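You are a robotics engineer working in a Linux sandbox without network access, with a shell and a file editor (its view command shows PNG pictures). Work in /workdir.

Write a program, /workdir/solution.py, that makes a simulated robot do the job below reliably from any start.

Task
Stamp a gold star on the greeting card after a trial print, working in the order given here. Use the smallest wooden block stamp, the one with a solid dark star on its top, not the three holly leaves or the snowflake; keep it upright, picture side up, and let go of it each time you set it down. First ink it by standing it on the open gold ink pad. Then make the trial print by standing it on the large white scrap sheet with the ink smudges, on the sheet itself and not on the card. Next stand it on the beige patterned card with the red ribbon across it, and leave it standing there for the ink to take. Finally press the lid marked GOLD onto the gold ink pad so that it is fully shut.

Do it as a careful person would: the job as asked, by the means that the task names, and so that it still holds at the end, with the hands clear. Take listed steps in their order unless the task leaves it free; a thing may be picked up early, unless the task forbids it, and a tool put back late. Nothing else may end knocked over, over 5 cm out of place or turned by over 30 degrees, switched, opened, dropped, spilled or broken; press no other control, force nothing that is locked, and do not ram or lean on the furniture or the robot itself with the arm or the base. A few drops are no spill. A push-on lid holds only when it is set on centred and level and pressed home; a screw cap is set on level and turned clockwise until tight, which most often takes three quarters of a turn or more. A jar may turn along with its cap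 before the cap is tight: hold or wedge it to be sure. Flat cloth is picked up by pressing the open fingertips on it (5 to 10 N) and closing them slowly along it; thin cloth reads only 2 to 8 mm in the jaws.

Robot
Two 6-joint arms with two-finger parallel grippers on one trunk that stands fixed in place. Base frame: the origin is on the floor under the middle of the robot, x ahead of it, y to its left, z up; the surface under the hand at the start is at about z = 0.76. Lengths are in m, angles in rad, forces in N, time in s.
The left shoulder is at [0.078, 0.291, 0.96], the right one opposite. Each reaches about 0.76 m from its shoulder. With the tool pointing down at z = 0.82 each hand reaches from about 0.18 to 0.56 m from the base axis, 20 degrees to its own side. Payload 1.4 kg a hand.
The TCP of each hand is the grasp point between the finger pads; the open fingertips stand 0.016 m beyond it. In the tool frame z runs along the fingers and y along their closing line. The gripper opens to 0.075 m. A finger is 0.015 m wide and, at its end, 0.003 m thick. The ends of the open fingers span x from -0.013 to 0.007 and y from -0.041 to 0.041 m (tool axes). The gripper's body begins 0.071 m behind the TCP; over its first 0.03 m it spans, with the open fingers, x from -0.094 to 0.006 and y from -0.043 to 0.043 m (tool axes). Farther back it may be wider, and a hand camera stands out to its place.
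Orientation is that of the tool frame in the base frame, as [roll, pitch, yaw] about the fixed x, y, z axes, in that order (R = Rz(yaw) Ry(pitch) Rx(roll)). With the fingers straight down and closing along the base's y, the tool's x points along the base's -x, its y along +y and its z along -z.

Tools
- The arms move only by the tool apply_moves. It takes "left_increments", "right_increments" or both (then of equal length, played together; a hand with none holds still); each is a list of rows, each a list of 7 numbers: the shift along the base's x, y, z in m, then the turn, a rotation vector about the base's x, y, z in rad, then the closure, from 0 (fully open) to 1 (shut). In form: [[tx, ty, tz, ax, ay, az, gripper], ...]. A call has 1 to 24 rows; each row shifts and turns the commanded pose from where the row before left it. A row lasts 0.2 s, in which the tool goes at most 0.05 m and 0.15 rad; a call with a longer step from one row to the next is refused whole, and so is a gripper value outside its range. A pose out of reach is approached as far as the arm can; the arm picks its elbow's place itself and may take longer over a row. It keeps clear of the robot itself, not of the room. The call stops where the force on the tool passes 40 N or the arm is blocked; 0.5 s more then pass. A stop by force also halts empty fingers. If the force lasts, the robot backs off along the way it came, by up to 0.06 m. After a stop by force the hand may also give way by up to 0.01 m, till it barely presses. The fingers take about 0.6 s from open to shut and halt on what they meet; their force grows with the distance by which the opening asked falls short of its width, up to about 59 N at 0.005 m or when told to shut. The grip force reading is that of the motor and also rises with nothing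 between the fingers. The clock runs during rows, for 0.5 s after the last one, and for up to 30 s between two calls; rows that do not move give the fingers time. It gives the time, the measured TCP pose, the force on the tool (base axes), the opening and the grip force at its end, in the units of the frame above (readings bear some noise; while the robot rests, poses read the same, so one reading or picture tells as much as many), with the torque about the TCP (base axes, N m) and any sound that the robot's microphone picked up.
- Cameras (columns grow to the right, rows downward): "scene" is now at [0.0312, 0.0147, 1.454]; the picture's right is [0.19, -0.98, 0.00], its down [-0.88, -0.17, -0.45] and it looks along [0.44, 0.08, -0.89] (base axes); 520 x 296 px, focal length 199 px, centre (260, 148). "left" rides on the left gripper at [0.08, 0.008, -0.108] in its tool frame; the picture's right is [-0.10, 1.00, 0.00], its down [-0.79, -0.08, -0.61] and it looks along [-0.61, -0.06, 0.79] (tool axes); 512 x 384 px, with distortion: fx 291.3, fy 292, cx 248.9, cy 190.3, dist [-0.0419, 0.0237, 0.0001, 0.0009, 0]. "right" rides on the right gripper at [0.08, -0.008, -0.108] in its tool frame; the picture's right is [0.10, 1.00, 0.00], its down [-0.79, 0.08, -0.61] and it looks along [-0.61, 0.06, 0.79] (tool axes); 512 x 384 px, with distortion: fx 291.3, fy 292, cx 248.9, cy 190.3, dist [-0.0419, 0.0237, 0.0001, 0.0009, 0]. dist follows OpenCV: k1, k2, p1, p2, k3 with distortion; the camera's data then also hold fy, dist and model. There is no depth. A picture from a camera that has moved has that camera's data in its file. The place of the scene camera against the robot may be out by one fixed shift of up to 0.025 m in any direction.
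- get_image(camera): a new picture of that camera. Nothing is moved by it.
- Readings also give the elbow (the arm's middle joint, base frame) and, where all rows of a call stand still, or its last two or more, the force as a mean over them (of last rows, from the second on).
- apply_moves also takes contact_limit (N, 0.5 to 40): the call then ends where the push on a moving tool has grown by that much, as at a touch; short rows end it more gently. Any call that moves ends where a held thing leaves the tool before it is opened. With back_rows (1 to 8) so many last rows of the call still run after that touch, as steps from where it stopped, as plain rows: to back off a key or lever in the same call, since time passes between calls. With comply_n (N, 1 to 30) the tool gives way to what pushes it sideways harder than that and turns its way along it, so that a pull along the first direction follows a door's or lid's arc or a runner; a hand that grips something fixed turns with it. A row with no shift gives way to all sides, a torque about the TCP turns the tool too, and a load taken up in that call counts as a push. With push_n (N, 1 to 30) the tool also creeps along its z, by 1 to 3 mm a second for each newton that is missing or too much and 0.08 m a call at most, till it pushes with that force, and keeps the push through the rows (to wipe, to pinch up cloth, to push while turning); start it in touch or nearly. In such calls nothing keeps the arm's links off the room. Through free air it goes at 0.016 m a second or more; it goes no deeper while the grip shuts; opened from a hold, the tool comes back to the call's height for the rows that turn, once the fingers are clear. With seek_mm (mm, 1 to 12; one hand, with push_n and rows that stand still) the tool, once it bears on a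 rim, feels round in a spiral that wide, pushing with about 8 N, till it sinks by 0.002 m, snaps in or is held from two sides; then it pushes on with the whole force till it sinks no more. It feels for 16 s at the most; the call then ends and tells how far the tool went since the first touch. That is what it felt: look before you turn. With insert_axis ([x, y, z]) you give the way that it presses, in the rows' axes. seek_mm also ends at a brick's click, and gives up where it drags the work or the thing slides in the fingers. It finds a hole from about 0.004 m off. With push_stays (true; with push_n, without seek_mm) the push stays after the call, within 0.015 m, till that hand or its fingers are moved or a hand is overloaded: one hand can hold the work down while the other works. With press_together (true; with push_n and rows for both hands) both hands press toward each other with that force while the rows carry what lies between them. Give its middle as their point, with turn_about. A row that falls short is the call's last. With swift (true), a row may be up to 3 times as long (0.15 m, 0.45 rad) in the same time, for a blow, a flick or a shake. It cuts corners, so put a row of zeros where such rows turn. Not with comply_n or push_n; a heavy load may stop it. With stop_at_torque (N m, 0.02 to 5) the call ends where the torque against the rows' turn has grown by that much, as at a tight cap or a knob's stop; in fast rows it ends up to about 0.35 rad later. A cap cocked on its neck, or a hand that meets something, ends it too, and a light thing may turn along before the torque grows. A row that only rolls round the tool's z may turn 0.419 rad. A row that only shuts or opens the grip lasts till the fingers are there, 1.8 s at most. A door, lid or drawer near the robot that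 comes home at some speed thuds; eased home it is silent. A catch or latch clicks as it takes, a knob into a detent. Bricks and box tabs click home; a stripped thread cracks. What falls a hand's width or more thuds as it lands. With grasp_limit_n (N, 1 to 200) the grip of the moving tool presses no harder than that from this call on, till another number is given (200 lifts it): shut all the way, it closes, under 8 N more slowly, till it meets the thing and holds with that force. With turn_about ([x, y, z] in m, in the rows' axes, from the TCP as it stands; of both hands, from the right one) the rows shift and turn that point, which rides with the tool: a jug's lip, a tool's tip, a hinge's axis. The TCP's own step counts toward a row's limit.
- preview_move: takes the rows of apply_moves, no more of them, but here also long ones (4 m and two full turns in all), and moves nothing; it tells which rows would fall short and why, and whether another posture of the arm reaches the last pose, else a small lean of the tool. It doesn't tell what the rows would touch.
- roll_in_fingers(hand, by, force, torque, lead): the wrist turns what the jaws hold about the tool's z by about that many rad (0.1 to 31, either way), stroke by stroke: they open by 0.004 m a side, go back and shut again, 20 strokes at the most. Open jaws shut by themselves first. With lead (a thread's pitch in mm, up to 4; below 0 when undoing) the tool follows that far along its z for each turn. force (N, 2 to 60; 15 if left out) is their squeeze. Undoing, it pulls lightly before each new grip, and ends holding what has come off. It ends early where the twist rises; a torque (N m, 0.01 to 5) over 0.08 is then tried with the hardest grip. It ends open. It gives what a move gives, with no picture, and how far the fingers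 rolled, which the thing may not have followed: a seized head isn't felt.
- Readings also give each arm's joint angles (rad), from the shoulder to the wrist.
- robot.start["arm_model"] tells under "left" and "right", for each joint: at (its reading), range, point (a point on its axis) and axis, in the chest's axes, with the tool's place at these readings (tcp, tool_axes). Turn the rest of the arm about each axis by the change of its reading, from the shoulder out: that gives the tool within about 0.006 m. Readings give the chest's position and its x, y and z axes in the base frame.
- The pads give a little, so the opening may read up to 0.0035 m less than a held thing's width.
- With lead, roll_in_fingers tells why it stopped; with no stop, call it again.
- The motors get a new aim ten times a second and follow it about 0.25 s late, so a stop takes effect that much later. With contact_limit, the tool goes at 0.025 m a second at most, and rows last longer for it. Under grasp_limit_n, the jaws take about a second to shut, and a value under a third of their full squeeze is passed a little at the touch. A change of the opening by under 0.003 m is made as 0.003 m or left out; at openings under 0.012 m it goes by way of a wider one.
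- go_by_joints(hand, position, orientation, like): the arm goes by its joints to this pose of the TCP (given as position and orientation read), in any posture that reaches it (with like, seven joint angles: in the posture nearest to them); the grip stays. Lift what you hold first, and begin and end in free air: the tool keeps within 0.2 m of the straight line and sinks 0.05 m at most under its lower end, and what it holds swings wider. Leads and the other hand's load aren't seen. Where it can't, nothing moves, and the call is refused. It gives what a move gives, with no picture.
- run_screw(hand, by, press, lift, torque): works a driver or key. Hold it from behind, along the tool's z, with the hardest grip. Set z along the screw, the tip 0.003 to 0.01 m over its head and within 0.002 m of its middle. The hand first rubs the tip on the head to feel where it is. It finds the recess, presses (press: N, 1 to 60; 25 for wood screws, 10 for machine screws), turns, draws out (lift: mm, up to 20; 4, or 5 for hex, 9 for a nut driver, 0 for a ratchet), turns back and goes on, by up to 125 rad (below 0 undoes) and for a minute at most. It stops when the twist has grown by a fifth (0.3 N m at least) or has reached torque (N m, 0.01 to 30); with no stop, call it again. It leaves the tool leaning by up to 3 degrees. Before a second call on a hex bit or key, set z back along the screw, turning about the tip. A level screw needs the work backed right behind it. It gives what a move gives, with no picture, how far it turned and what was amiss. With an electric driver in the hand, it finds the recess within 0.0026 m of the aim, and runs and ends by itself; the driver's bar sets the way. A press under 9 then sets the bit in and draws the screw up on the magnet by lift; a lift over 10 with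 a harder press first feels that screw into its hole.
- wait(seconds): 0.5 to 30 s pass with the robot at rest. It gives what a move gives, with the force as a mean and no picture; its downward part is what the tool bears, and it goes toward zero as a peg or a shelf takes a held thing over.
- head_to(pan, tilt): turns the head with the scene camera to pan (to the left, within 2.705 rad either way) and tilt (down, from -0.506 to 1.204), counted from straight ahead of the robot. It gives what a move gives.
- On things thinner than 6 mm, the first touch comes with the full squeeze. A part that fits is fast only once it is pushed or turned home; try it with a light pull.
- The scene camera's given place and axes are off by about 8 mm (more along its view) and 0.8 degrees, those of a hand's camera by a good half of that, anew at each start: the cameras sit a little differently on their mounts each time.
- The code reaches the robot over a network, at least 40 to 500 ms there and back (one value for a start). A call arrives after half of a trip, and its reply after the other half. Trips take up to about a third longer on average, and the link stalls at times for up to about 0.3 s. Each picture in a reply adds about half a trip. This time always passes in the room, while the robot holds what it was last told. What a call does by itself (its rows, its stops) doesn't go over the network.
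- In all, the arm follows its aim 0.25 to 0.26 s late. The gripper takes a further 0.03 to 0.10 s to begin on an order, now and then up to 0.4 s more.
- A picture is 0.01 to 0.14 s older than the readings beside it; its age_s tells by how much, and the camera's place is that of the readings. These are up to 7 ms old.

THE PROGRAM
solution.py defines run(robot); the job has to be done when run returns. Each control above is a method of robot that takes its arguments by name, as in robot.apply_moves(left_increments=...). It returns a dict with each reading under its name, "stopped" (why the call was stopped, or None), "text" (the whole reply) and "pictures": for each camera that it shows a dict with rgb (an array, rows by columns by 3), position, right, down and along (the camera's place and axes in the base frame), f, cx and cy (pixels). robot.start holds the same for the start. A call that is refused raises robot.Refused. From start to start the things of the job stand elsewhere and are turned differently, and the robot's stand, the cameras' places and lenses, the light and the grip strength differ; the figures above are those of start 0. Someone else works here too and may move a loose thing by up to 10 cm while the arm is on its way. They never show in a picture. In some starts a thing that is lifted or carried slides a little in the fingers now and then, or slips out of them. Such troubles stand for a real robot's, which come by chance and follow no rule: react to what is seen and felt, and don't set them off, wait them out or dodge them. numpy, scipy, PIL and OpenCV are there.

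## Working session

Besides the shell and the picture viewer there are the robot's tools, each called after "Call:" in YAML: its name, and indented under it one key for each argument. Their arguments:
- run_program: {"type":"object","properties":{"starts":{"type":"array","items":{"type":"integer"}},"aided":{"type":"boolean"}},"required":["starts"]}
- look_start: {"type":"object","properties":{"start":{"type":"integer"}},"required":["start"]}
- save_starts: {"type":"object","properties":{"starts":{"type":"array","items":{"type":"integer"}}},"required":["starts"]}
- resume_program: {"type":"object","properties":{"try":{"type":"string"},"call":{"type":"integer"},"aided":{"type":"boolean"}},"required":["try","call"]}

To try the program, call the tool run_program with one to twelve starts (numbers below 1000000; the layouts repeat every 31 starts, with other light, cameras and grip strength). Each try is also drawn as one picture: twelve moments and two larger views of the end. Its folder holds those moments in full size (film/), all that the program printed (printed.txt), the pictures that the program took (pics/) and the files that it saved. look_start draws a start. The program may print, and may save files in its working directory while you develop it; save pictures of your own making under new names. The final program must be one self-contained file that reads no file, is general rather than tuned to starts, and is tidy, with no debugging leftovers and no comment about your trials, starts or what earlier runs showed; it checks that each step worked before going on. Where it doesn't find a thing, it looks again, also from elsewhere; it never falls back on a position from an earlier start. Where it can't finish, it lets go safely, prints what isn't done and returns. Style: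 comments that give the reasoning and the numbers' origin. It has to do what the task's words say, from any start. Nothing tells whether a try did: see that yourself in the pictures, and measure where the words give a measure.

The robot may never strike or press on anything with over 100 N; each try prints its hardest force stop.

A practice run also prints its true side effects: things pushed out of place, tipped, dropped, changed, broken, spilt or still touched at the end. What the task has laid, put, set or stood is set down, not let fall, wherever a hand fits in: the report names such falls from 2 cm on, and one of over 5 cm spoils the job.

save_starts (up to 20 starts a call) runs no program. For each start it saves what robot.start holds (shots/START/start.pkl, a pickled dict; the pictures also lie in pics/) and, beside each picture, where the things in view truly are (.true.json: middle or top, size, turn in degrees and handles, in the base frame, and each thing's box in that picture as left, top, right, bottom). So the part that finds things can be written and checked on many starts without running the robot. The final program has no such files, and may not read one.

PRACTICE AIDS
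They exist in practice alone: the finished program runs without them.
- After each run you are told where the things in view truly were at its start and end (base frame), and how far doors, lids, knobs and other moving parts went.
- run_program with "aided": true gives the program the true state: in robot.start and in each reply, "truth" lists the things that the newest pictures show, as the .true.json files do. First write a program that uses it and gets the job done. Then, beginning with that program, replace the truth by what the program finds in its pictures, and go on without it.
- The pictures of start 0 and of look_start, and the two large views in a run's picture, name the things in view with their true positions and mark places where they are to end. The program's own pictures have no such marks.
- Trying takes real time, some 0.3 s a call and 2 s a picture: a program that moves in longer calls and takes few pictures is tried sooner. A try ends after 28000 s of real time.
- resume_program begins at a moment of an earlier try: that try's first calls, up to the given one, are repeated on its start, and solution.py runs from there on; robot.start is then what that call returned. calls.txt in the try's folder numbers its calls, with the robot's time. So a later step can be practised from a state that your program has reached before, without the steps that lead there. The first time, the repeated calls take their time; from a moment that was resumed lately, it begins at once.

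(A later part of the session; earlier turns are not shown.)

```bash
cd /workdir && sed -n 420,570p dev/p1_vision.py
```

```text
    def drawing(self, points):
        return within(points, self.half[0], self.ribbon).astype(float)

    def edges(self, eye):
        return np.vstack([edge(*side, -BLUE, 0.004) for side in sides(*self.half, self.height)])

    def shows(self, view, pose, sure):
        points, rgb = self.top(view, pose)
        score = likeness(rgb @ self.colour, self.drawing(points))
        self.quality += (score,)
        return score > (0.4 if sure else 0.6)


class Stamp(Thing):
    name = "the star stamp"
    half, height = (0.016, 0.016), 0.024
    cell, rim = 0.001, -0.003  # only the picture on it looks the same on any ground
    period = 2 * np.pi / 5
    colour = RED
    # Taken by the upper half, clear of the ink; 8 mm of room a side keeps off its neighbours.
    grip_period, grip_height, grip_opening = np.pi / 2, 0.009, 0.048
    grip_places = (0.0,)
    grip_doubt = 0.0003        # in the hand's shadow its distance is too vague to go by
    hover = 0.014
    star_y = -0.0009           # the star's middle lies this far off the block's

    def drawing(self, points):
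        """A solid star with an outline round it, on pale paper."""
        x, y = points[..., 0], points[..., 1] - self.star_y
        angle = np.abs(wrap(np.arctan2(x, y), 2 * np.pi / 5))
        # The radius of the points of the star on whose edge this place lies.
        size = np.hypot(x, y) * (np.cos(angle) + 2.6 * np.sin(angle))
        return 1.0 - ((size < 0.00785) | ((size > 0.01075) & (size < 0.0129)))

    def edges(self, eye):
        return np.vstack([edge(*side, RED, 0.002, 0.002) for side in sides(*self.half, self.height)])

    def squareness(self, view, pose):
        """How plainly the block's square outline shows in this pose, on any ground."""
        rows = self.edges(None)
        outward = np.cross(rows[:, 3:6], UP)
        rgb, free = view.patch(pose, rows[:, None, :3] + outward[:, None] * [[-0.0035], [-0.001], [0.0012]])
        steps = np.diff(np.log(np.maximum(rgb, 1) + 10), axis=1)
        return np.mean(np.minimum(np.linalg.norm(steps, axis=2), 0.35).sum(1)[free.all(1)])

    def match(self, view, pose, prior, blur):
        """Fit the drawn star to the picture, both blurred by `blur`; gives the pose and how alike they are."""
        points = grid(*self.half, 0.0002, self.height)
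        ends = np.float32([[0, 0], [0, 1], [1, 1], [1, 0]]) * (len(points) - 1)
        corners = points[ends[:, 1].astype(int), ends[:, 0].astype(int)]
        outline = view.pixels(apply(pose, corners))
        low = np.clip(outline.min(0), 0, None).astype(int)
        window = np.s_[low[1]:int(outline[:, 1].max()), low[0]:int(outline[:, 0].max())]
        size = view.free[window].shape[::-1]
        if min(size) < 10 or outline.max(0).min() < 0:
            return pose, 0.0
        pixel = np.linalg.norm(pose[:3, 3]) / view.focal[0]

        def pictured(art, p):
            warp = cv2.getPerspectiveTransform(ends, np.float32(view.pixels(apply(p, corners)) - low))
            return cv2.warpPerspective(np.float32(art), warp, size, borderMode=cv2.BORDER_REPLICATE)

        disc = pictured(np.hypot(points[..., 0], points[..., 1] - self.star_y) < 0.012, pose) > 0.5
        mask = np.float32(disc) * view.free[window]
        if mask.sum() < 0.7 * cv2.contourArea(np.float32(outline)) * np.pi * (0.012 / 0.032) ** 2:
            return pose, 0.0

        def blurred(image, sigma):
            total, weight = (cv2.GaussianBlur(i, (0, 0), sigma)[mask > 0] for i in (image * mask, mask))
            return total / weight

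        def detail(image, sigma):
            return standardised(blurred(image, sigma) - blurred(image, 0.005 / pixel))  # less the shadows

        steepness = max((inv(pose)[2, 3] - self.height) / np.linalg.norm(pose[:3, 3]), 0.2)
        art = cv2.GaussianBlur(self.drawing(points), (0, 0), 0.35 * pixel / steepness / 0.0002)
        seen = detail(view.rgb[window] @ self.colour, blur / pixel)

        def misfit(p, lens):
            return detail(pictured(art, p), np.hypot(blur / pixel, lens)) - seen

        # The cameras differ in sharpness, and a wrong blur would pass for a wrong distance.
        lens = min(np.arange(0.4, 1.3, 0.1), key=lambda lens: np.mean(misfit(pose, lens) ** 2))
        # Neighbouring pixels err alike, so each counts for little against the prior.
        pose = improve(pose, lambda p: misfit(p, lens) * 0.2, prior, 0.33, 4)
        return pose, 1 - np.mean(misfit(pose, lens) ** 2) / 2

    def fit(self, view, pose, prior, expected):
        """The star is too fine for edges, so its picture is matched as a whole, coarse to fine."""
        for blur in (0.002, 0.001, 0.0003):
            pose, score = self.match(view, pose, prior, blur)
        self.quality = (score,)
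        if score < 0.65:
            return None
        # The star fits five ways; the block's outline tells which is meant.
        star = shift(0, self.star_y, 0)
        ways = [pose @ star @ upright((0, 0, 0), k * self.period) @ inv(star) for k in range(5)]
        pose = max(ways, key=lambda way: self.squareness(view, way) - 0.01 * np.linalg.norm(prior(way)))
        pose, score = self.match(view, pose, prior, 0.0003)
        self.quality = (score, self.squareness(view, pose))
        return pose if score > (0.72 if expected else 0.85) and self.squareness(view, pose) > 0.2 else None


class Blank(Thing):
    """A place on the scrap sheet with room for the stamp. It is told by colour, not by a shape."""
    name = "a free place on the scrap sheet"
    half, height = (0.03, 0.03), 0.0
    cell = 0.002

    def survey(self, view, camera, middle, others):
        """For the table round `middle`: its points, the room from each to anything that is seen
        not to be paper, and the share of its surroundings that is seen to be paper."""
        points = grid(0.22, 0.22, self.cell) + [*middle[:2], TABLE_Z]
        rgb, free = view.patch(inv(camera), points)
        taken = np.any([thing.covers(points, 0.003) for thing in others], 0)
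        # Blue over red is 0.9 to 1.25 on the sheet, by the light and the camera, and a third
        # less on the table and the card.
        blueness = (rgb @ BLUE) / (rgb @ RED).clip(1)
        pale = free & ~taken & (rgb @ BLUE > 35) & (blueness < 1.4)
        white = np.percentile(blueness[pale], 90) if pale.any() else 0.0
        paper = pale & (blueness > 0.82 * white) & (white > 0.88)
        # Specks, such as the core of a held stamp's shadow, don't count.
        other = cv2.morphologyEx(np.uint8(taken | free & ~paper), cv2.MORPH_OPEN, np.ones((5, 5), np.uint8))
        room = cv2.distanceTransform(1 - other, cv2.DIST_L2, 5)
        size = 2 * round(self.half[0] / self.cell) + 1
        return points, room * self.cell, cv2.blur(paper.astype(np.float32), (size, size))


def find_mount(views, nominal):
    """The camera's true place on the gripper (it is some mm and half a degree off the given
    one), from the outlines of the open fingertips. The fingers are dark in every picture, so
    the brightest of several pictures shows them against a light ground. None if they don't show."""
    view = views[0]
    view.rgb = np.max([v.rgb for v in views], 0)
    darker = -np.ones(3) / 3
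    outlines = (FINGER_OUTLINE, (FINGER_OUTLINE * MIRROR)[::-1])
    rows = np.vstack([edge(a, b, darker, 0.0007, 0.0007)
                      for outline in outlines for a, b in zip(outline, outline[1:])])

    def prior(pose):
        off = inv(nominal) @ inv(pose)
        return np.r_[off[:3, 3] / 0.005, turn_of(off[:3, :3]) / 0.003]

    fits = [fit_edges(view, shift(x, y, 0) @ inv(nominal), lambda eye: rows, prior, (14, 8, 4, 2, 2))
            for x in (-0.004, 0, 0.004) for y in (-0.004, 0, 0.004)]
    pose, met, _ = max(fits, key=lambda fit: fit[1])
    find_mount.met = met
    return inv(pose) if met > 0.7 else None
```

```bash
cd /workdir && cat dev/p2_arm.py
```

```text
# ---------------------------------------------------------------- the arms

TIPS = np.array([0.002, 0.0, 0.016])  # middle between the fingertips' ends, in the tool frame
# The joints are springs with friction. Both sets of figures come from how far the joints trail
# their aims: under a known load (N m per rad), and while they turn freely (rad).
STIFFNESS = np.array([80, 80, 80, 10, 10, 10])
FRICTION = np.array([0.003, 0.011, 0.008, 0.005, 0.006, 0.006])
# The shoulder's upright joint bears no weight, so its gear's play shows: when it reverses, the
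# pictures stand still for the first 0.004 rad of its reading.
PLAY = 0.002
STRAIGHT_ELBOW = 0.24  # the elbow's reading where the arm model is stretched out
HIGH = 0.21            # over the table; its tallest thing, the embossing machine, is 0.18 high


class Trouble(Exception):
    """A step didn't go as it should; it is begun anew from a fresh look."""


class OutOfSight(Trouble):
    """A thing isn't where the last look had it."""


class OutOfReach(Trouble):
    """An arm can't get to a pose, or is held up on the way."""


class Defeat(Exception):
    """The job can't be finished."""


def stance(tips, heading, lean):
    """The tool's pose with its fingertips at this place. The camera looks along `heading`, and
    `lean` tips the fingers from straight down toward it, which adds to the reach."""
    return frame(turn(UP * heading) @ turn([0, -lean, 0]) @ np.diag([-1, 1, -1]), tips) @ shift(*-TIPS)


def corner_drop(lean):
    """How much lower than its middle a fingertip's end reaches when leaning; it is 11 mm wide."""
    return 0.0055 * abs(np.sin(lean))


def heading_of(pose):
    return np.arctan2(-pose[0, 1], pose[1, 1])


def tilt_of(pose):
    return np.arccos(np.clip(pose[2, 2], -1, 1))


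def between(a, b):
    """The shift and the turn, in the base's axes, that lead from one pose to another."""
    return np.r_[(b - a)[:3, 3], turn_of(b[:3, :3] @ a[:3, :3].T)]


def moved(pose, by):
    return frame(turn(by[3:]) @ pose[:3, :3], pose[:3, 3] + by[:3])


def raised(pose, by):
    return shift(0, 0, by) @ pose


def joint_step(jacobian, way):
    return np.linalg.solve(jacobian.T @ jacobian + 1e-5 * np.eye(6), jacobian.T @ way)


class Arm:
    """Kinematics from the robot's own arm model, to tell beforehand what is in easy reach."""

    def __init__(self, model, chest):
        self.joints = [i for i, (low, high) in enumerate(model["range"]) if high > low]
        self.at, self.range, self.points, self.axes = (
            np.array(model[key])[self.joints] for key in ("at", "range", "point", "axis"))
        self.points += chest
        self.tool = frame(Rotation.from_matrix(np.transpose(model["tool_axes"])).as_matrix(),
                          np.add(model["tcp"], chest))
        self.range[2, 0] = STRAIGHT_ELBOW  # it is not to bend the other way

    def forward(self, angles):
        """The tool's pose and its Jacobian."""
        pose, points, axes = np.eye(4), [], []
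        for point, axis, angle in zip(self.points, self.axes, angles - self.at):
            points.append(apply(pose, point))
            axes.append(pose[:3, :3] @ axis)
            pose = pose @ frame(turn(axis * angle), point) @ shift(*-point)
        pose = pose @ self.tool
        return pose, np.hstack([np.cross(axes, pose[:3, 3] - points), axes]).T

    def bearing(self, pose):
        """Direction from the shoulder to a pose."""
        x, y, _ = pose[:3, 3] - self.points[0]
        return np.arctan2(y, x)

    def swung(self, pose, angle):
        """A pose turned about the shoulder's upright axis."""
        return upright(self.points[0], angle) @ shift(*-self.points[0]) @ pose

    def solve(self, pose):
        """Joint angles for a pose with the fingers about down, or None."""
        bearing = self.bearing(pose)
        angles = np.array([bearing, 0.7, 1.4, 1.1, np.pi / 2, wrap(bearing - heading_of(pose))])
        for _ in range(25):
            here, jacobian = self.forward(angles)
            off = between(here, pose)
            if np.linalg.norm(off) < 2e-4:
                return angles
            step = joint_step(jacobian, off)
            angles = np.clip(angles + step * min(1, 0.5 / np.abs(step).max()), *self.range.T)
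        return None

    def ease(self, pose):
        """1 where all joints are well off their ends, 0 at an end, -1 out of reach. A nearly
        straight elbow moves the tool poorly, so it needs more margin than the others."""
        angles = self.solve(pose)
        if angles is None:
            return -1.0
        margins = np.abs(angles[:, None] - self.range).min(1) / [0.15, 0.15, 0.8, 0.1, 0.15, 0.3]
        return min(1.0, margins.min())


class Hand:
    """One arm with its gripper and camera. `pose` is the tool's read pose, corrected by the
    shoulder's play and by the tilt and height that the camera last measured over the table."""

    def __init__(self, robot, side):
        self.robot, self.side = robot, side
        self.arm = Arm(robot.start["arm_model"][side], robot.start["chest position"])
        self.closure = 0.0
        self.sag = np.zeros(3)  # a turn in axes that swing with the arm, as the joints' errors do
        self.drop = 0.0
        self.lag = 0.0          # of the arm behind the shoulder's reading, within its play
        self.gauged = self.parked = False
        self.snaps = 0                # heard while this hand moved
        self.load = self.hold = None  # the thing in the fingers and its pose in the tool frame
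        self.angles = self.arm.at
        self.note(robot.start)
        self.aim = self.read          # the commanded pose
        picture = robot.start["pictures"][side]
        axes = Rotation.from_matrix(np.c_[picture["right"], picture["down"], picture["along"]])
        self.mount = inv(self.read) @ frame(axes.as_matrix(), picture["position"])
        self.top_ray = np.array([0, -picture["cy"] / picture["fy"], 1])  # in the camera's frame

    def note(self, reply):
        matrix = Rotation.from_euler("xyz", reply[self.side + "_orientation"]).as_matrix()
        self.read = frame(matrix, reply[self.side + "_position"])
        angles = np.array(reply[self.side + "_joint angles"])[self.arm.joints]
        self.angles, self.lag = angles, np.clip(self.lag + angles[0] - self.angles[0], -PLAY, PLAY)
        self.opening = reply[self.side + "_width"]
        self.snaps += "snap" in reply.get("text", "")

    def corrected(self, pose, sign=1):
        sag = turn(UP * self.arm.bearing(pose)) @ self.sag
        return frame(turn(sign * sag) @ pose[:3, :3], pose[:3, 3] - sign * self.drop * UP)

    @property
    def pose(self):
        return self.corrected(self.arm.swung(self.read, -self.lag))

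    @property
    def camera(self):
        return self.pose @ self.mount

    def ease(self, pose):
        return self.arm.ease(self.corrected(pose, -1))

    def view(self):
        picture = self.robot.get_image(camera=self.side)["pictures"][self.side]
        return View(picture).without_fingers(self.mount, self.opening)

    def gauge(self, pose):
        """Correct tilt and height by a thing that lies on the table (its pose in the camera's frame)."""
        off = np.cross((self.camera @ pose)[:3, 2], UP)
        self.sag = self.sag + turn(UP * -self.arm.bearing(self.read)) @ off
        self.drop += (self.camera @ pose)[2, 3] - TABLE_Z
        self.gauged |= np.linalg.norm(pose[:3, 3]) < 0.27  # from farther off it may be degrees out

    def expecting(self, foot, tilt_doubt=0.015, height_doubt=0.004):
        """A prior for fits: the thing stands upright with its foot at this height. Between two
        looks the gauge goes off by under a degree; the raw readings are off by up to six."""
        if not self.gauged:
            tilt_doubt, height_doubt = max(tilt_doubt, 0.07), 0.015
        up, over = self.camera[2, :3], self.camera[2, 3] - foot
        return lambda pose: np.r_[(pose[:3, 2] - up) / tilt_doubt, (over + up @ pose[:3, 3]) / height_doubt]

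    def play(self, aims, **options):
        """Lead the commanded pose through these poses, within the limits on rows and calls."""
        rows = []
        for before, after in zip([self.aim, *aims], aims):
            way = between(before, after)
            parts = 1 + int(max(np.linalg.norm(way[:3]) / 0.048, np.linalg.norm(way[3:]) / 0.145))
            rows += [[*map(float, way / parts), self.closure]] * parts
        for first in range(0, len(rows), 24):
            try:
                reply = self.robot.apply_moves(**{self.side + "_increments": rows[first:first + 24]}, **options)
            except self.robot.Refused as refusal:
                raise Trouble(f"a move was refused: {refusal}")
            self.note(reply)
            if reply["stopped"] or "out of reach" in reply["text"]:
                self.aim = self.read
                if self.load and "held thing left" in reply["text"]:
                    raise Trouble(f"{self.load.name} has slipped out of the fingers")
                raise OutOfReach(f"the {self.side} arm fell short: {reply['stopped'] or 'out of reach'}")
        self.aim = aims[-1]

    def open(self, opening):
        self.load = None
        self.closure = max(0.0, 1 - opening / FULL_OPENING)
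        self.play([self.aim] * 2)

    def shut(self, force):
        self.closure = 1.0
        self.play([self.aim] * 3, grasp_limit_n=force)

    def holds(self):
        """Whether the fingers stand at the load's width; the pads give by up to 3.5 mm."""
        return abs(self.opening + 0.001 - 2 * self.load.half[1]) < 0.004

    def press(self, force, drift):
        """Push down with the fingertips, by 1 N more each second, till this force or a snap, then
        ease off. Each joint is aimed as far past its place as its share of the load will bend it,
        so the tips neither slide nor lean; only over the first 3 N they move aside by `drift`."""
        start, angles, snaps = self.aim, self.angles, self.snaps
        pose, jacobian = self.arm.forward(angles)
        bend = jacobian.T @ np.r_[-UP, np.cross(pose[:3, :3] @ TIPS, -UP)] / STIFFNESS  # for 1 N

        def bear(forces):
            bent = (between(pose, self.arm.forward(angles + bend * each)[0]) for each in forces)
            self.play([shift(*drift * min(1, each / 3)) @ moved(start, by) for each, by in zip(forces, bent)])

        for forces in np.array_split(np.arange(0, force, 0.25), np.ceil(force / 4)):
            bear(forces)
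            if self.snaps > snaps:
                break
        bear(np.linspace(forces[-1], 0, 2 + int(forces[-1] / 2)))

    def sink(self, height):
        """Creep straight down till the fingertips are at this z. The aim moves only by what is
        missing, so the hand may fall short, but it never overshoots into what it is to touch."""
        for _ in range(3):
            left = apply(self.pose, TIPS)[2] - height
            if left > 0.001:
                self.play([raised(self.aim, -by) for by in np.linspace(0, left, 2 + int(left / 0.001))[1:]])

    def land(self):
        """Creep on down till the load bears, which shows in that the hand no longer follows its
        aim, and ease off. The last 6 mm of aim press with 2 to 5 N."""
        for _ in range(8):
            height = self.read[2, 3]
            self.play([raised(self.aim, -by) for by in np.linspace(0.0015, 0.006, 4)])
            if height - self.read[2, 3] < 0.002:
                self.play([self.read])
                return
        raise Trouble(f"nothing is under {self.load.name}")

    def path(self, goal, pace):
        """Poses from the read one to the goal, easing in and out. The heading goes round the way
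        that the wrist allows: never through 'toward the shoulder'. The fingers stand 44 mm off the
        wrist's axis, so a swing may lead out of reach; the path then bows toward the shoulder."""
        bearing, ease, start = self.arm.bearing, self.arm.ease, self.read
        swing = np.diff([bearing(p) + wrap(heading_of(p) - bearing(p)) for p in (start, goal)])[0]
        rest = turn_of(turn(UP * -swing) @ goal[:3, :3] @ start[:3, :3].T)
        way = goal[:3, 3] - start[:3, 3]

        def at(share, bow):
            place = start[:3, 3] + way * share - toward(bearing(goal)) * bow * np.sin(np.pi * share)
            return frame(turn(UP * swing * share) @ turn(rest * share) @ start[:3, :3], place)

        bow = 0.0
        if abs(swing) > 0.3:
            enough = 0.9 * min(0.6, ease(start), ease(goal))
            bow = max(np.arange(0, 0.085, 0.01),
                      key=lambda bow: min(enough, *(ease(at(share, bow)) for share in (0.15, 0.3, 0.5, 0.7, 0.85))))
        count = int(max((np.linalg.norm(way) + bow) / pace, (abs(swing) + np.linalg.norm(rest)) / 0.08)) + 2
        return [at(share, bow) for share in (1 - np.cos(np.linspace(0, np.pi, count + 1))) / 2]

    def glide(self, target, pace=0.025):
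        """Move to a pose, `pace` a row. Each joint that has to turn is aimed ahead by what
        its friction takes; without that, a joint that reverses leaves the tool a centimetre off."""
        lag = np.clip(self.lag + 3 * (self.arm.bearing(target) - self.arm.bearing(self.pose)), -PLAY, PLAY)
        poses = self.path(self.arm.swung(self.corrected(target, -1), lag), pace)
        angles, aims = self.angles, []
        for before, pose in zip(poses, poses[1:]):
            jacobian = self.arm.forward(angles)[1]
            step = joint_step(jacobian, between(before, pose))
            angles = np.clip(angles + step, *self.arm.range.T)
            aims.append(moved(pose, jacobian @ (FRICTION * np.clip(step * len(poses) / 0.006, -1, 1))))
        self.play(aims)
        # A steady sag is learnt bit by bit, so that leaning on something can't wind the aim up. A
        # turn of over 0.04 rad is no sag: the arm has cut the command short.
        off, limit = between(self.read, poses[-1]), np.repeat([0.004, 0.02], 3)
        cut = np.r_[0, 0, 0, off[3:] - np.clip(off[3:], -0.04, 0.04)]
        self.aim = moved(self.aim, -0.3 * np.clip(off, -limit, limit) - cut)

    def rise(self, height):
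        """Lift the fingertips straight up till they are at least this high over the table. At the
        edge of its reach the hand leans outward for that."""
        for _ in range(3):
            short = TABLE_Z + height - apply(self.pose, TIPS)[2]
            if short < 0.005:
                return
            tips = raised(self.pose, short) @ shift(*TIPS)
            axis = np.cross(toward(self.arm.bearing(tips)), UP)
            targets = [moved(tips, np.r_[0, 0, 0, lean * axis]) @ shift(*-TIPS) for lean in np.arange(0, 0.3, 0.04)]
            self.glide(next((pose for pose in targets if self.ease(pose) > 0.3), targets[0]), 0.012)

    def swing_to(self, angle):
        """Go to 0.2 m from the shoulder, high over all things, this far outward of straight ahead."""
        shoulder = self.arm.points[0] * [1, 1, 0]
        heading = angle * np.sign(shoulder[1])
        self.glide(stance(shoulder + 0.2 * toward(heading) + (TABLE_Z + HIGH) * UP, heading, 0))

    def retire(self):
        """Up and back in front of its shoulder."""
        self.rise(0.08)
        self.swing_to(0.0)

    def park(self):
        """Out to its own side, where the other arm can reach across without meeting it."""
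        if not self.parked:
            self.retire()
            self.swing_to(0.9)
            self.parked = True

    def unpark(self):
        if self.parked:
            self.swing_to(0.0)
            self.parked = False

    def over(self, place, height, swing=0.0):
        """A pose in reach from which the camera has this place in the clear part of its picture."""
        bearing = self.arm.bearing(frame(place=place))
        for back, lean in itertools.product(np.arange(0, 0.3, 0.02), (0.0, 0.2, 0.35)):
            pose = stance([*(place - back * toward(bearing))[:2], TABLE_Z + height], bearing + swing, lean)
            if self.ease(pose) > 0.5:
                return pose
        return None
```

```bash
cd /workdir && sed -n 1,290p dev/p3_job.py
```

```text
# ---------------------------------------------------------------- the job

CARRY = 0.038      # height of a carried thing's foot: 14 mm over the other stamps, and no higher
LEANS = (0.0, 0.15, 0.3, 0.42, 0.52, -0.15, -0.3)
ATTEMPTS = 8


class Grip(NamedTuple):
    hand: Hand
    heading: float
    lean: float
    forward: float  # of the thing's middle from the fingertips

    def on(self, thing, pose):
        """The tool's pose on the thing in this pose: square to it, nearest to the heading."""
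        heading = self.heading + wrap(yaw_of(pose) - self.heading, thing.grip_period)
        tips = apply(pose, [0, 0, thing.grip_height + corner_drop(self.lean)]) - self.forward * toward(heading)
        return stance(tips, heading, self.lean)

    def peek(self, thing):
        """The shift that shows the pad's near end past a held lid, which else hides it: the
        sponge's edge comes midway between the lid and the top of the picture."""
        if not isinstance(thing, Lid):
            return np.eye(4)
        gap = CARRY - Pad.height  # x is counted from the lid's middle here, z from the sponge
        camera = stance([-self.forward, 0, gap + thing.grip_height], 0, self.lean) @ self.hand.mount
        eye = camera[:3, 3]
        rays = camera[:3, :3] @ self.hand.top_ray, [-thing.half[0], 0, gap] - eye
        midway = np.mean([eye[0] - eye[2] * ray[0] / ray[2] for ray in rays])
        return shift(*toward(self.heading) * (-Pad.sponge[0] - midway))

    def resembles(self, other):
        return (self.hand is other.hand and self.forward == other.forward
                and abs(wrap(self.heading - other.heading, np.pi)) < 0.5)


class Job:
    def __init__(self, robot):
        self.robot = robot
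        self.hands = self.right, self.left = Hand(robot, "right"), Hand(robot, "left")
        self.hand = self.right  # the one at work; the other is parked
        self.stamp, self.pad, self.lid, self.card, self.blank = Stamp(), Pad(), Lid(), Card(), Blank()
        self.on_table = [self.lid, self.pad, self.card]  # these can gauge a hand
        self.grip = None    # the one last planned
        self.failed = []    # grips that went wrong in this step
        self.homes = {}     # where each thing last stood well, to put it back
        self.presses = 0    # tries to shut the lid since it was laid on

    # ------------------------------------------------------------ looking

    def ground(self, place):
        """Height of what a stamp at this place stands on."""
        return TABLE_Z + max([0.0] + [thing.height for thing in self.on_table if thing.covers(place)])

    def look(self, *wanted):
        """Take a picture and bring all that it shows up to date; wanted things that aren't where
        they were are searched for in it. True if all of these were found."""
        hand = self.hand
        view = hand.view()
        if hand.load:
            self.check_load(view)
            view = view.without(inv(hand.mount) @ hand.hold, hand.load.corners())
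        beside = view
        if self.stamp.pose is not None and hand.load is not self.stamp:
            beside = view.without(inv(hand.camera) @ self.stamp.pose, self.stamp.corners())
        # The nearest thing gauges the hand best, and the rest are then fitted with that gauge.
        flat = sorted((self.lid, self.pad, self.card),
                      key=lambda thing: 1.0 if thing.pose is None else apart(thing.pose, hand.pose))
        found = []
        for thing in flat + [self.stamp]:
            if thing is not hand.load and self.sight(view if thing is self.stamp else beside, thing,
                                                     thing in wanted, may_gauge=not found):
                found.append(thing)
        if self.blank in wanted and self.sight_blank(beside):
            found.append(self.blank)
        return all(thing in found for thing in wanted)

    def sight(self, view, thing, search, may_gauge):
        hand = self.hand

        def plain(pose):
            """Seen at under 35 degrees to the table, a thing's fit errs more than the readings drift."""
            steep = inv(pose)[2, 3] > 0.58 * np.linalg.norm(pose[:3, 3])
            return thing.share_in(view, pose) > 0.6 and (steep or not hand.gauged)

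        guesses = []
        if thing.pose is not None:
            last = inv(hand.camera) @ thing.pose
            if plain(last) or search and thing.share_in(view, last) > 0.08:
                guesses = [thing.pose]
        if search:
            guesses = itertools.chain(guesses, thing.guesses(view, hand.camera, TABLE_Z))
        for guess in guesses:
            if thing is self.stamp:
                prior = hand.expecting(self.ground(guess[:3, 3]), 0.008, 0.002)
            elif thing in self.on_table:
                prior = hand.expecting(TABLE_Z)
            else:
                prior = hand.expecting(guess[2, 3], 0.1, 0.01)
            pose = thing.fit(view, inv(hand.camera) @ guess, prior, expected=search and guess is thing.pose)
            # From farther than 0.45 m a pixel is too coarse to tell the things apart.
            if pose is None or np.linalg.norm(pose[:3, 3]) > 0.45:
                continue
            if may_gauge and thing in self.on_table and plain(pose):
                hand.gauge(pose)
            thing.pose = hand.camera @ pose
            return True
        return False

    def sight_blank(self, view):
        """Choose the place for the trial print that both arms reach best; on the way there, keep
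        to it while it is still good."""
        hand, blank, others = self.hand, self.blank, (self.lid, self.pad, self.card)
        if hand.load:
            points, room, shown = blank.survey(view, hand.camera, blank.pose[:3, 3], others)
            cost = np.linalg.norm(points - blank.pose[:3, 3], axis=2)
            good = (room > 0.034) & (shown > 0.25) & (cost < 0.025)  # the stamp's corners reach 23 mm
        if not hand.load or not good.any():
            points, room, shown = blank.survey(view, hand.camera, self.card.pose[:3, 3], others)
            cost = np.max([np.linalg.norm(points - each.arm.points[0], axis=2) for each in self.hands], 0)
            good = (room > 0.044) & (shown > 0.9)
        if good.any():
            blank.pose = frame(place=points[good][np.argmin(cost[good])])
        return good.any()

    def check_load(self, view):
        """See how the thing sits in the fingers: it can slide down and swing between the pads,
        but not twist."""
        hand = self.hand

        def prior(pose):
            hold = hand.mount @ pose
            return np.r_[(hand.pose @ (hold - hand.hold))[:3, 3] / [*[hand.load.grip_doubt] * 2, 0.005],
                         turn_of(hold[:3, :3] @ hand.hold[:3, :3].T) / [0.02, 0.06, 0.02]]

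        if not hand.holds():
            raise Trouble(f"{hand.load.name} isn't in the fingers")
        pose = hand.load.fit(view, inv(hand.mount) @ hand.hold, prior, expected=True)
        if pose is not None:
            hand.hold = hand.mount @ pose
        hand.load.pose = hand.pose @ hand.hold

    def travel(self, hand, target):
        """Bring an empty hand to a pose over the table, the other one out of its way."""
        if hand is not self.hand:
            self.hand.park()
        self.hand = hand
        hand.unpark()
        hand.rise(0.06)
        hand.glide(target)

    def vantages(self, hand, thing):
        """Where to look from: over the thing's last place, then with both hands over all of the
        table that they reach, in steps of about half a picture and from two sides."""
        if thing is self.blank:  # the sheet lies under the card; look at its near part first
            back = toward(hand.arm.bearing(self.card.pose))
            for distance in (0.18, 0.08):
                yield hand, hand.over(self.card.pose[:3, 3] - distance * back, 0.18)
        elif thing.pose is not None:
            for height, swing in ((0.11, 0.0), (0.18, 0.0), (0.15, 0.9), (0.15, -0.9)):
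                yield hand, hand.over(thing.pose[:3, 3], height, swing)
        for swing in (0.0, 0.8):
            for x, y in ((0.34, -0.12), (0.46, -0.14), (0.36, 0.08), (0.48, 0.0), (0.32, -0.25), (0.46, -0.25)):
                yield self.right, self.right.over(np.array([x, y, TABLE_Z]), 0.19, swing)
            for x, y in ((0.34, 0.18), (0.46, 0.16), (0.36, -0.04), (0.48, 0.04)):
                yield self.left, self.left.over(np.array([x, y, TABLE_Z]), 0.19, -swing)

    def find(self, thing, hand):
        if thing is self.blank and self.card.pose is None:
            self.find(self.card, hand)
        for hand, pose in self.vantages(hand, thing):
            if pose is None:
                continue
            try:
                self.travel(hand, pose)
            except OutOfReach:
                continue
            unknown = [other for other in (*self.on_table, self.stamp) if other.pose is None]
            if unknown:
                self.look(*unknown)
            if self.look(thing):
                return
        raise Defeat(f"{thing.name} was not found")

    # ------------------------------------------------------------ carrying

    def seat(self, thing, place, yaw):
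        """The thing's pose when set down; only the lid has to be square to its place."""
        if thing is self.lid and place is self.pad:
            yaw += wrap(yaw_of(place.pose) - yaw, np.pi)
            return upright(apply(place.pose, [0, 0, place.ledge]), yaw)
        return upright(apply(place.pose, [0, 0, place.height]), yaw)

    def crowding(self, thing, pose):
        """How far the open fingertips in this pose are from having 6 mm of room, from 0 to 1."""
        tips = np.array([[x, y * (thing.grip_opening / 2 + 0.002), 0.016] for x in (-0.01, 0.006) for y in (-1, 1)])
        others = [other for other in (self.lid, self.pad, self.stamp)
                  if other is not thing and not other.covers(thing.pose[:3, 3])]
        return np.mean([any(other.covers(apply(pose, tips), margin).any() for other in others)
                        for margin in (0.0, 0.002, 0.004, 0.006)])

    def plan(self, thing, place):
        """The grip that takes the thing and sets it on its place with most ease, at both ends."""
        def merit(grip, pose):
            arm, tool = grip.hand.arm, grip.on(thing, pose)
            ease = min(map(grip.hand.ease, (tool, grip.peek(thing) @ raised(tool, 0.045))))
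            return ease - 0.1 * abs(wrap(grip.heading - arm.bearing(tool))) if ease > 0.1 else -np.inf

        plans = []
        for hand, lean, forward in itertools.product(self.hands, LEANS, thing.grip_places):
            takings = [Grip(hand, heading, lean, forward)
                       for heading in yaw_of(thing.pose) + np.arange(0, 6.2, thing.grip_period)]
            taking_merit, taking = max(((merit(grip, thing.pose) - 2 * self.crowding(thing, grip.on(thing, thing.pose))
                                         - sum(map(grip.resembles, self.failed)), grip) for grip in takings),
                                       key=lambda pair: pair[0])
            if taking_merit == -np.inf:
                continue
            for swing in (-1.5, 0.0, 1.5):
                seat = self.seat(thing, place, hand.arm.bearing(place.pose) + swing)
                setting = taking._replace(heading=yaw_of(seat))
                cost = 0.5 * abs(lean) + 15 * abs(forward - thing.grip_places[0]) + 0.1 * (hand is not self.hand)
                plans.append((taking_merit + merit(setting, seat) - cost, taking, setting))
        best = max(plans, key=lambda plan: plan[0], default=[-np.inf])
        if best[0] == -np.inf:
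            raise Trouble(f"no hand reaches both {thing.name} and {place.name}")
        self.grip = best[1]
        return best[1:]

    def close_in(self, thing, aim, height, tolerance, watch=True):
        """Glide to `height` over the tool pose that `aim` gives until it is that near: the joints'
        friction leaves each move a millimetre or two off. With `watch`, the thing is looked at
        after each move. The tolerance widens from move to move, so that it comes to an end."""
        hand, held_up = self.hand, 0
        for slack in np.linspace(1, 2.2, 11):
            target = raised(aim(), height)
            if hand.ease(target) < 0.05:
                raise OutOfReach(f"{thing.name} is out of reach for this grip")
            hand.glide(target, 0.012)
            if watch and not self.look(thing):
                raise OutOfSight(f"{thing.name} is no longer where it was")
            target = raised(aim(), height)
            off = apply(target, TIPS) - apply(hand.pose, TIPS)
            twist = np.linalg.norm(between(hand.pose, target)[3:])
            if max(np.hypot(*off[:2]) / tolerance, abs(off[2]) / (0.002 + height / 6),
                   twist / (0.015 + 5 * tolerance)) < slack:
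                return
            if np.hypot(*off[:2]) > 0.015 and tolerance < 0.005:
                raise OutOfSight(f"{thing.name} has been moved")
            held_up = held_up + 1 if off[2] < -0.006 else 0
            if held_up == 3:
                raise OutOfReach(f"something is in the way at {thing.name}")
        raise Trouble(f"the hand didn't settle at {thing.name}")

    def approach(self, thing, grip):
        """Bring the open fingers to just over the thing."""
        self.travel(grip.hand, raised(grip.on(thing, thing.pose), 0.06))
        grip.hand.open(thing.grip_opening)
        for height, tolerance in ((0.05, 0.008), (0.022, 0.002)):
            self.close_in(thing, lambda: grip.on(thing, thing.pose), height, tolerance)

    def take(self, thing, grip):
        """Grip the thing, see that it is in the fingers and lift it."""
        hand = grip.hand

        def aim():
            return grip.on(thing, thing.pose)

        self.approach(thing, grip)
        self.failed.append(grip)  # till it has proved good
        self.close_in(thing, aim, 0.0, 0.003, watch=False)  # from so low its top is seen too flat
        if not (thing is self.lid and self.lid_is_raised()):
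            self.homes[thing] = thing.pose
        hand.shut(25)
        # The pads centre the thing and turn it square; along them it stays where it stood.
        hand.load, hand.hold = thing, inv(aim()) @ thing.pose
        hand.hold[[0, 2], 3] = (inv(hand.pose) @ thing.pose)[[0, 2], 3]
        self.look()
        self.failed.pop()
        self.lift()

    def lift(self):
        hand = self.hand
        hand.rise(CARRY + apply(hand.pose, TIPS)[2] - (hand.pose @ hand.hold)[2, 3])

    def set_down(self, pose):
        """Stand the load in this pose, let go only when it bears, and get the fingers clear."""
        hand = self.hand
        hand.glide(pose @ inv(hand.hold), 0.004)
```

```bash
cd /workdir && sed -n 290,545p dev/p3_job.py
```

```text
        hand.glide(pose @ inv(hand.hold), 0.004)
        hand.land()
        hand.load.pose = hand.pose @ hand.hold
        hand.open(hand.load.grip_opening)
        hand.rise(0.08)

    def bring(self, place, grip):
        """Carry the load to just over its place, and give the pose in which it is to stand there."""
        hand = self.hand
        thing = hand.load
        yaw = grip.heading + yaw_of(hand.pose @ hand.hold) - heading_of(hand.pose)

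        def aim():
            return grip.peek(thing) @ self.seat(thing, place, yaw) @ inv(hand.hold)

        for _ in range(3):
            try:
                self.close_in(place, aim, TABLE_Z + CARRY - self.seat(thing, place, yaw)[2, 3], 0.008)
                # So low, the stamp's shadow would pass for something lying on the sheet.
                self.close_in(place, aim, thing.hover, 0.004, watch=place is not self.blank)
                return self.seat(thing, place, yaw)
            except OutOfSight:
                self.lift()
                self.look_round(place)
        raise Trouble(f"{place.name} keeps out of sight")

    def look_round(self, place):
        """Seek a place that the load hides, or that has been moved by up to 10 cm; the load stays low."""
        hand, middle = self.hand, self.hand.pose
        for ahead, aside in ((0, 0), (0.012, 0), (-0.012, 0), (-0.06, 0), (-0.11, 0),
                             (-0.04, 0.07), (-0.04, -0.07), (0.06, 0)):
            pose = shift(*turn(UP * heading_of(middle)) @ [ahead, aside, 0]) @ middle
            if hand.ease(pose) > 0.55:  # out of a stretch the load would dip
                hand.glide(pose, 0.012)
                if self.look(place):
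                    return
        raise Trouble(f"{place.name} is no longer where it was")

    def fetch(self, thing, place):
        """Look closely at both with the hand that will do it and take the thing. Gives the grip
        as it is to be at the place."""
        hand = self.hand
        for _ in range(3):
            if not (place is self.pad and self.lid_is_raised()):
                self.find(place, hand)
            self.find(thing, hand)
            taking, setting = self.plan(thing, place)
            hand = taking.hand
            if hand is self.hand and hand.gauged:
                break
        self.take(thing, taking)
        return setting

    def recover(self):
        """Get the hand empty and up: what it still holds goes back to where it stood."""
        hand = self.hand
        if hand.load and hand.holds():
            home = self.homes[hand.load]
            self.lift()
            hand.glide(raised(home, TABLE_Z + CARRY - home[2, 3]) @ inv(hand.hold), 0.012)
            self.set_down(home)
        elif hand.closure == 1.0:
            hand.open(max(hand.opening + 0.008, 0.02))
        hand.rise(0.08)

    # ------------------------------------------------------------ the stamp

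    def stamp_is_on(self, place):
        """Look whether the stamp stands on its place, star up and clear of the place's edges."""
        if not self.look(self.stamp):
            self.find(self.stamp, self.hand)
        if place is not self.blank and not self.look(place):
            self.find(place, self.hand)
        return bool(place.covers(self.stamp.pose[:3, 3], -0.02)) and tilt_of(self.stamp.pose) < 0.1

    def stand_stamp(self, place):
        grip = self.fetch(self.stamp, place)
        self.set_down(self.bring(place, grip))
        self.robot.wait(seconds=2)  # for the ink
        if not self.stamp_is_on(place):
            raise Trouble(f"the stamp doesn't stand on {place.name}")

    def keep_stamp_on_card(self):
        """Someone may have moved the stamp or the card in the meantime."""
        self.find(self.card, self.hand)
        if not self.stamp_is_on(self.card):
            self.stand_stamp(self.card)

    # ------------------------------------------------------------ the lid

    def lid_is_raised(self):
        """Whether it was last seen on the pad or partly so: over the pad's place, or else clearly
        off the table, as when both have been moved."""
        lid = self.lid
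        return lid not in self.on_table and bool(self.pad.covers(lid.pose[:3, 3]) or lid.pose[2, 3] > TABLE_Z + 0.005)

    def lid_lies_square(self):
        """Whether easing can get it in. On the lip it tilts by up to 3 degrees and with a wall on
        the sponge by 4; at 7 a corner hangs over the base, and it has to be lifted."""
        return self.lid_is_raised() and tilt_of(self.lid.pose) < 0.095

    def under_lid(self):
        """The pad's pose as the lid on it gives it; unpressed, the lid's rim lies 9 to 10 mm high."""
        return upright(self.lid.pose[:3, 3] - 0.0095 * UP, yaw_of(self.lid.pose))

    def lay_lid(self):
        """Lay the lid on the pad's lip; the last stretch is blind, as the lid hides the pad. In the
        very middle of its play the lid would catch before it is home, so it goes on 1.5 mm ahead."""
        grip = self.fetch(self.lid, self.pad)
        hand = self.hand
        self.on_table = [self.pad, self.card]
        seat = shift(*0.0015 * toward(grip.heading)) @ self.bring(self.pad, grip)
        tool = seat @ inv(hand.hold)
        hand.glide(raised(tool, self.lid.hover), 0.004)
        self.close_in(self.pad, lambda: tool, 0.012, 0.002, watch=False)
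        for height in (0.009, 0.005):  # the lip stands 5 mm over the seat
            hand.glide(raised(tool, height), 0.004)
        self.lid.pose = hand.pose @ hand.hold
        hand.open(FULL_OPENING)
        self.presses = 0
        return grip

    def pinch_lid(self, grip):
        """The lid has under 1 mm of play on the lip, less than the arm can aim. But lid and base
        are equally wide, so a pinch round both squares them."""
        hand, lid = self.hand, self.lid
        # The base juts out under the lid's high side, so the fingers keep to that side. So slight
        # a tilt may be misread, and the second try takes the other one.
        aside = toward(grip.heading + np.pi / 2)
        aside *= np.sign(lid.pose[:3, 2] @ aside) * (0.0013 if self.presses == 1 else -0.0013)

        def aim():
            return shift(*aside) @ grip.on(lid, self.under_lid())

        self.close_in(lid, aim, 0.009, 0.0018)
        for _ in range(2):
            hand.glide(aim(), 0.004)
        hand.shut(10)
        hand.open(FULL_OPENING)

    def slide_lid(self, grip):
        """A lid that is off lengthwise hangs down at the end that juts out. Moved uphill by more
        than it can be off, it meets the lip with that end and falls in."""
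        hand, lid = self.hand, self.lid
        ahead = toward(grip.heading)
        slope = lid.pose[:3, 2] @ ahead
        if abs(slope) > 0.018 or self.presses:  # half the least slope that it has on the lip
            self.close_in(lid, lambda: grip.on(lid, raised(self.under_lid(), 0.0105)), 0.0, 0.003)
            hand.shut(10)
            goal = shift(*-0.007 * np.sign(slope) * ahead) @ raised(hand.pose, 0.0005)  # borne, not rubbed
            for _ in range(2):
                hand.glide(goal, 0.002)
            hand.open(FULL_OPENING)

    def press_lid(self):
        """Press it with the shut fingertips, as upright as the reach allows. A lid that is dragged
        to and fro in its play catches before it is home, so the tips come down on a slant across
        it and hold it against the lip: on the near side, since they also tend that way."""
        hand, lid = self.hand, self.lid
        hand.rise(0.06)
        if not (self.look(lid) and self.lid_lies_square()):
            raise Trouble(f"{lid.name} doesn't lie square on the pad")
        bearing = hand.arm.bearing(lid.pose)
        across = toward(yaw_of(lid.pose) + np.pi / 2)
        drift = -0.018 * np.sign(across @ toward(bearing)) * across

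        def aim():
            return stance(apply(lid.pose, [0, 0, lid.height + corner_drop(lean)]) - drift / 2, bearing, lean)

        for lean in np.arange(0, 0.65, 0.05):
            if min(hand.ease(raised(aim(), up)) for up in (0.0, 0.05)) > 0.7:
                break
        hand.shut(25)
        self.close_in(lid, aim, 0.04, 0.008)
        self.close_in(lid, aim, 0.018, 0.004)
        hand.sink(apply(aim(), TIPS)[2] + 0.003)
        self.presses += 1
        hand.press(26, drift)  # push fits take 6 to 30 N; at 33 the arm stops as blocked
        hand.rise(0.07)

    def shut_pad(self):
        """Lay the lid on, ease it into the lip and press; the snap tells that it has caught."""
        if any(hand.snaps for hand in self.hands):
            return
        self.find(self.lid, self.right)  # from the left its glossy label glares
        if self.lid_lies_square() and self.presses < 3:
            self.pad.pose = self.under_lid()
            grip = self.plan(self.lid, self.pad)[0]
            self.approach(self.lid, grip)
        else:
            grip = self.lay_lid()
            if not (self.look(self.lid) and self.lid_lies_square()):
                raise Trouble(f"{self.lid.name} doesn't lie square on the pad")
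        self.pinch_lid(grip)
        if not self.hand.snaps:  # once it has caught, sliding would only drag the pad
            self.slide_lid(grip)
        self.press_lid()
        if not self.hand.snaps:
            raise Trouble(f"{self.lid.name} didn't snap home")

    # ------------------------------------------------------------ the whole

    def prepare(self):
        """Raise both hands and find how their cameras sit."""
        for hand in self.hands:
            first = View(self.robot.start["pictures"][hand.side])
            hand.rise(HIGH)
            hand.swing_to(0.0)
            mount = find_mount([first, hand.view()], hand.mount)
            hand.mount = hand.mount if mount is None else mount
        self.left.park()

    def withdraw(self):
        self.hand.retire()
        self.hand.open(FULL_OPENING)

    def attempt(self, step, *arguments):
        """Do a step; after any trouble, empty the hand and begin it anew."""
        self.failed.clear()
        last = None
        for _ in range(ATTEMPTS):
            self.grip = None
            try:
                self.recover()
                return step(*arguments)
            except Trouble as trouble:
                print(f"Beginning again: {trouble}.")
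                self.hand.gauged = False  # a wrong gauge may be the cause
                # A thing that is lost twice running is likely in glare from that side.
                if self.grip and (isinstance(trouble, OutOfReach) or type(trouble) is last is OutOfSight):
                    self.failed.append(self.grip)
                last = type(trouble)
        raise Defeat("it went wrong too often")


def run(robot):
    job = Job(robot)
    steps = [("ready the hands", job.prepare),
             ("ink the stamp", job.stand_stamp, job.pad),
             ("make the trial print", job.stand_stamp, job.blank),
             ("stamp the card", job.stand_stamp, job.card),
             ("shut the ink pad", job.shut_pad),
             ("see that the stamp is still on the card", job.keep_stamp_on_card)]
    try:
        while steps:
            job.attempt(*steps[0][1:])
            steps.pop(0)
        print("Done: the stamp stands on the card and the ink pad is shut.")
    except Defeat as defeat:
        print(f"Giving up, as {defeat}. Not done: {', '.join(step[0] for step in steps)}.")
    try:
        job.attempt(job.withdraw)
    except Defeat:
        print("The hand could not be withdrawn.")
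```

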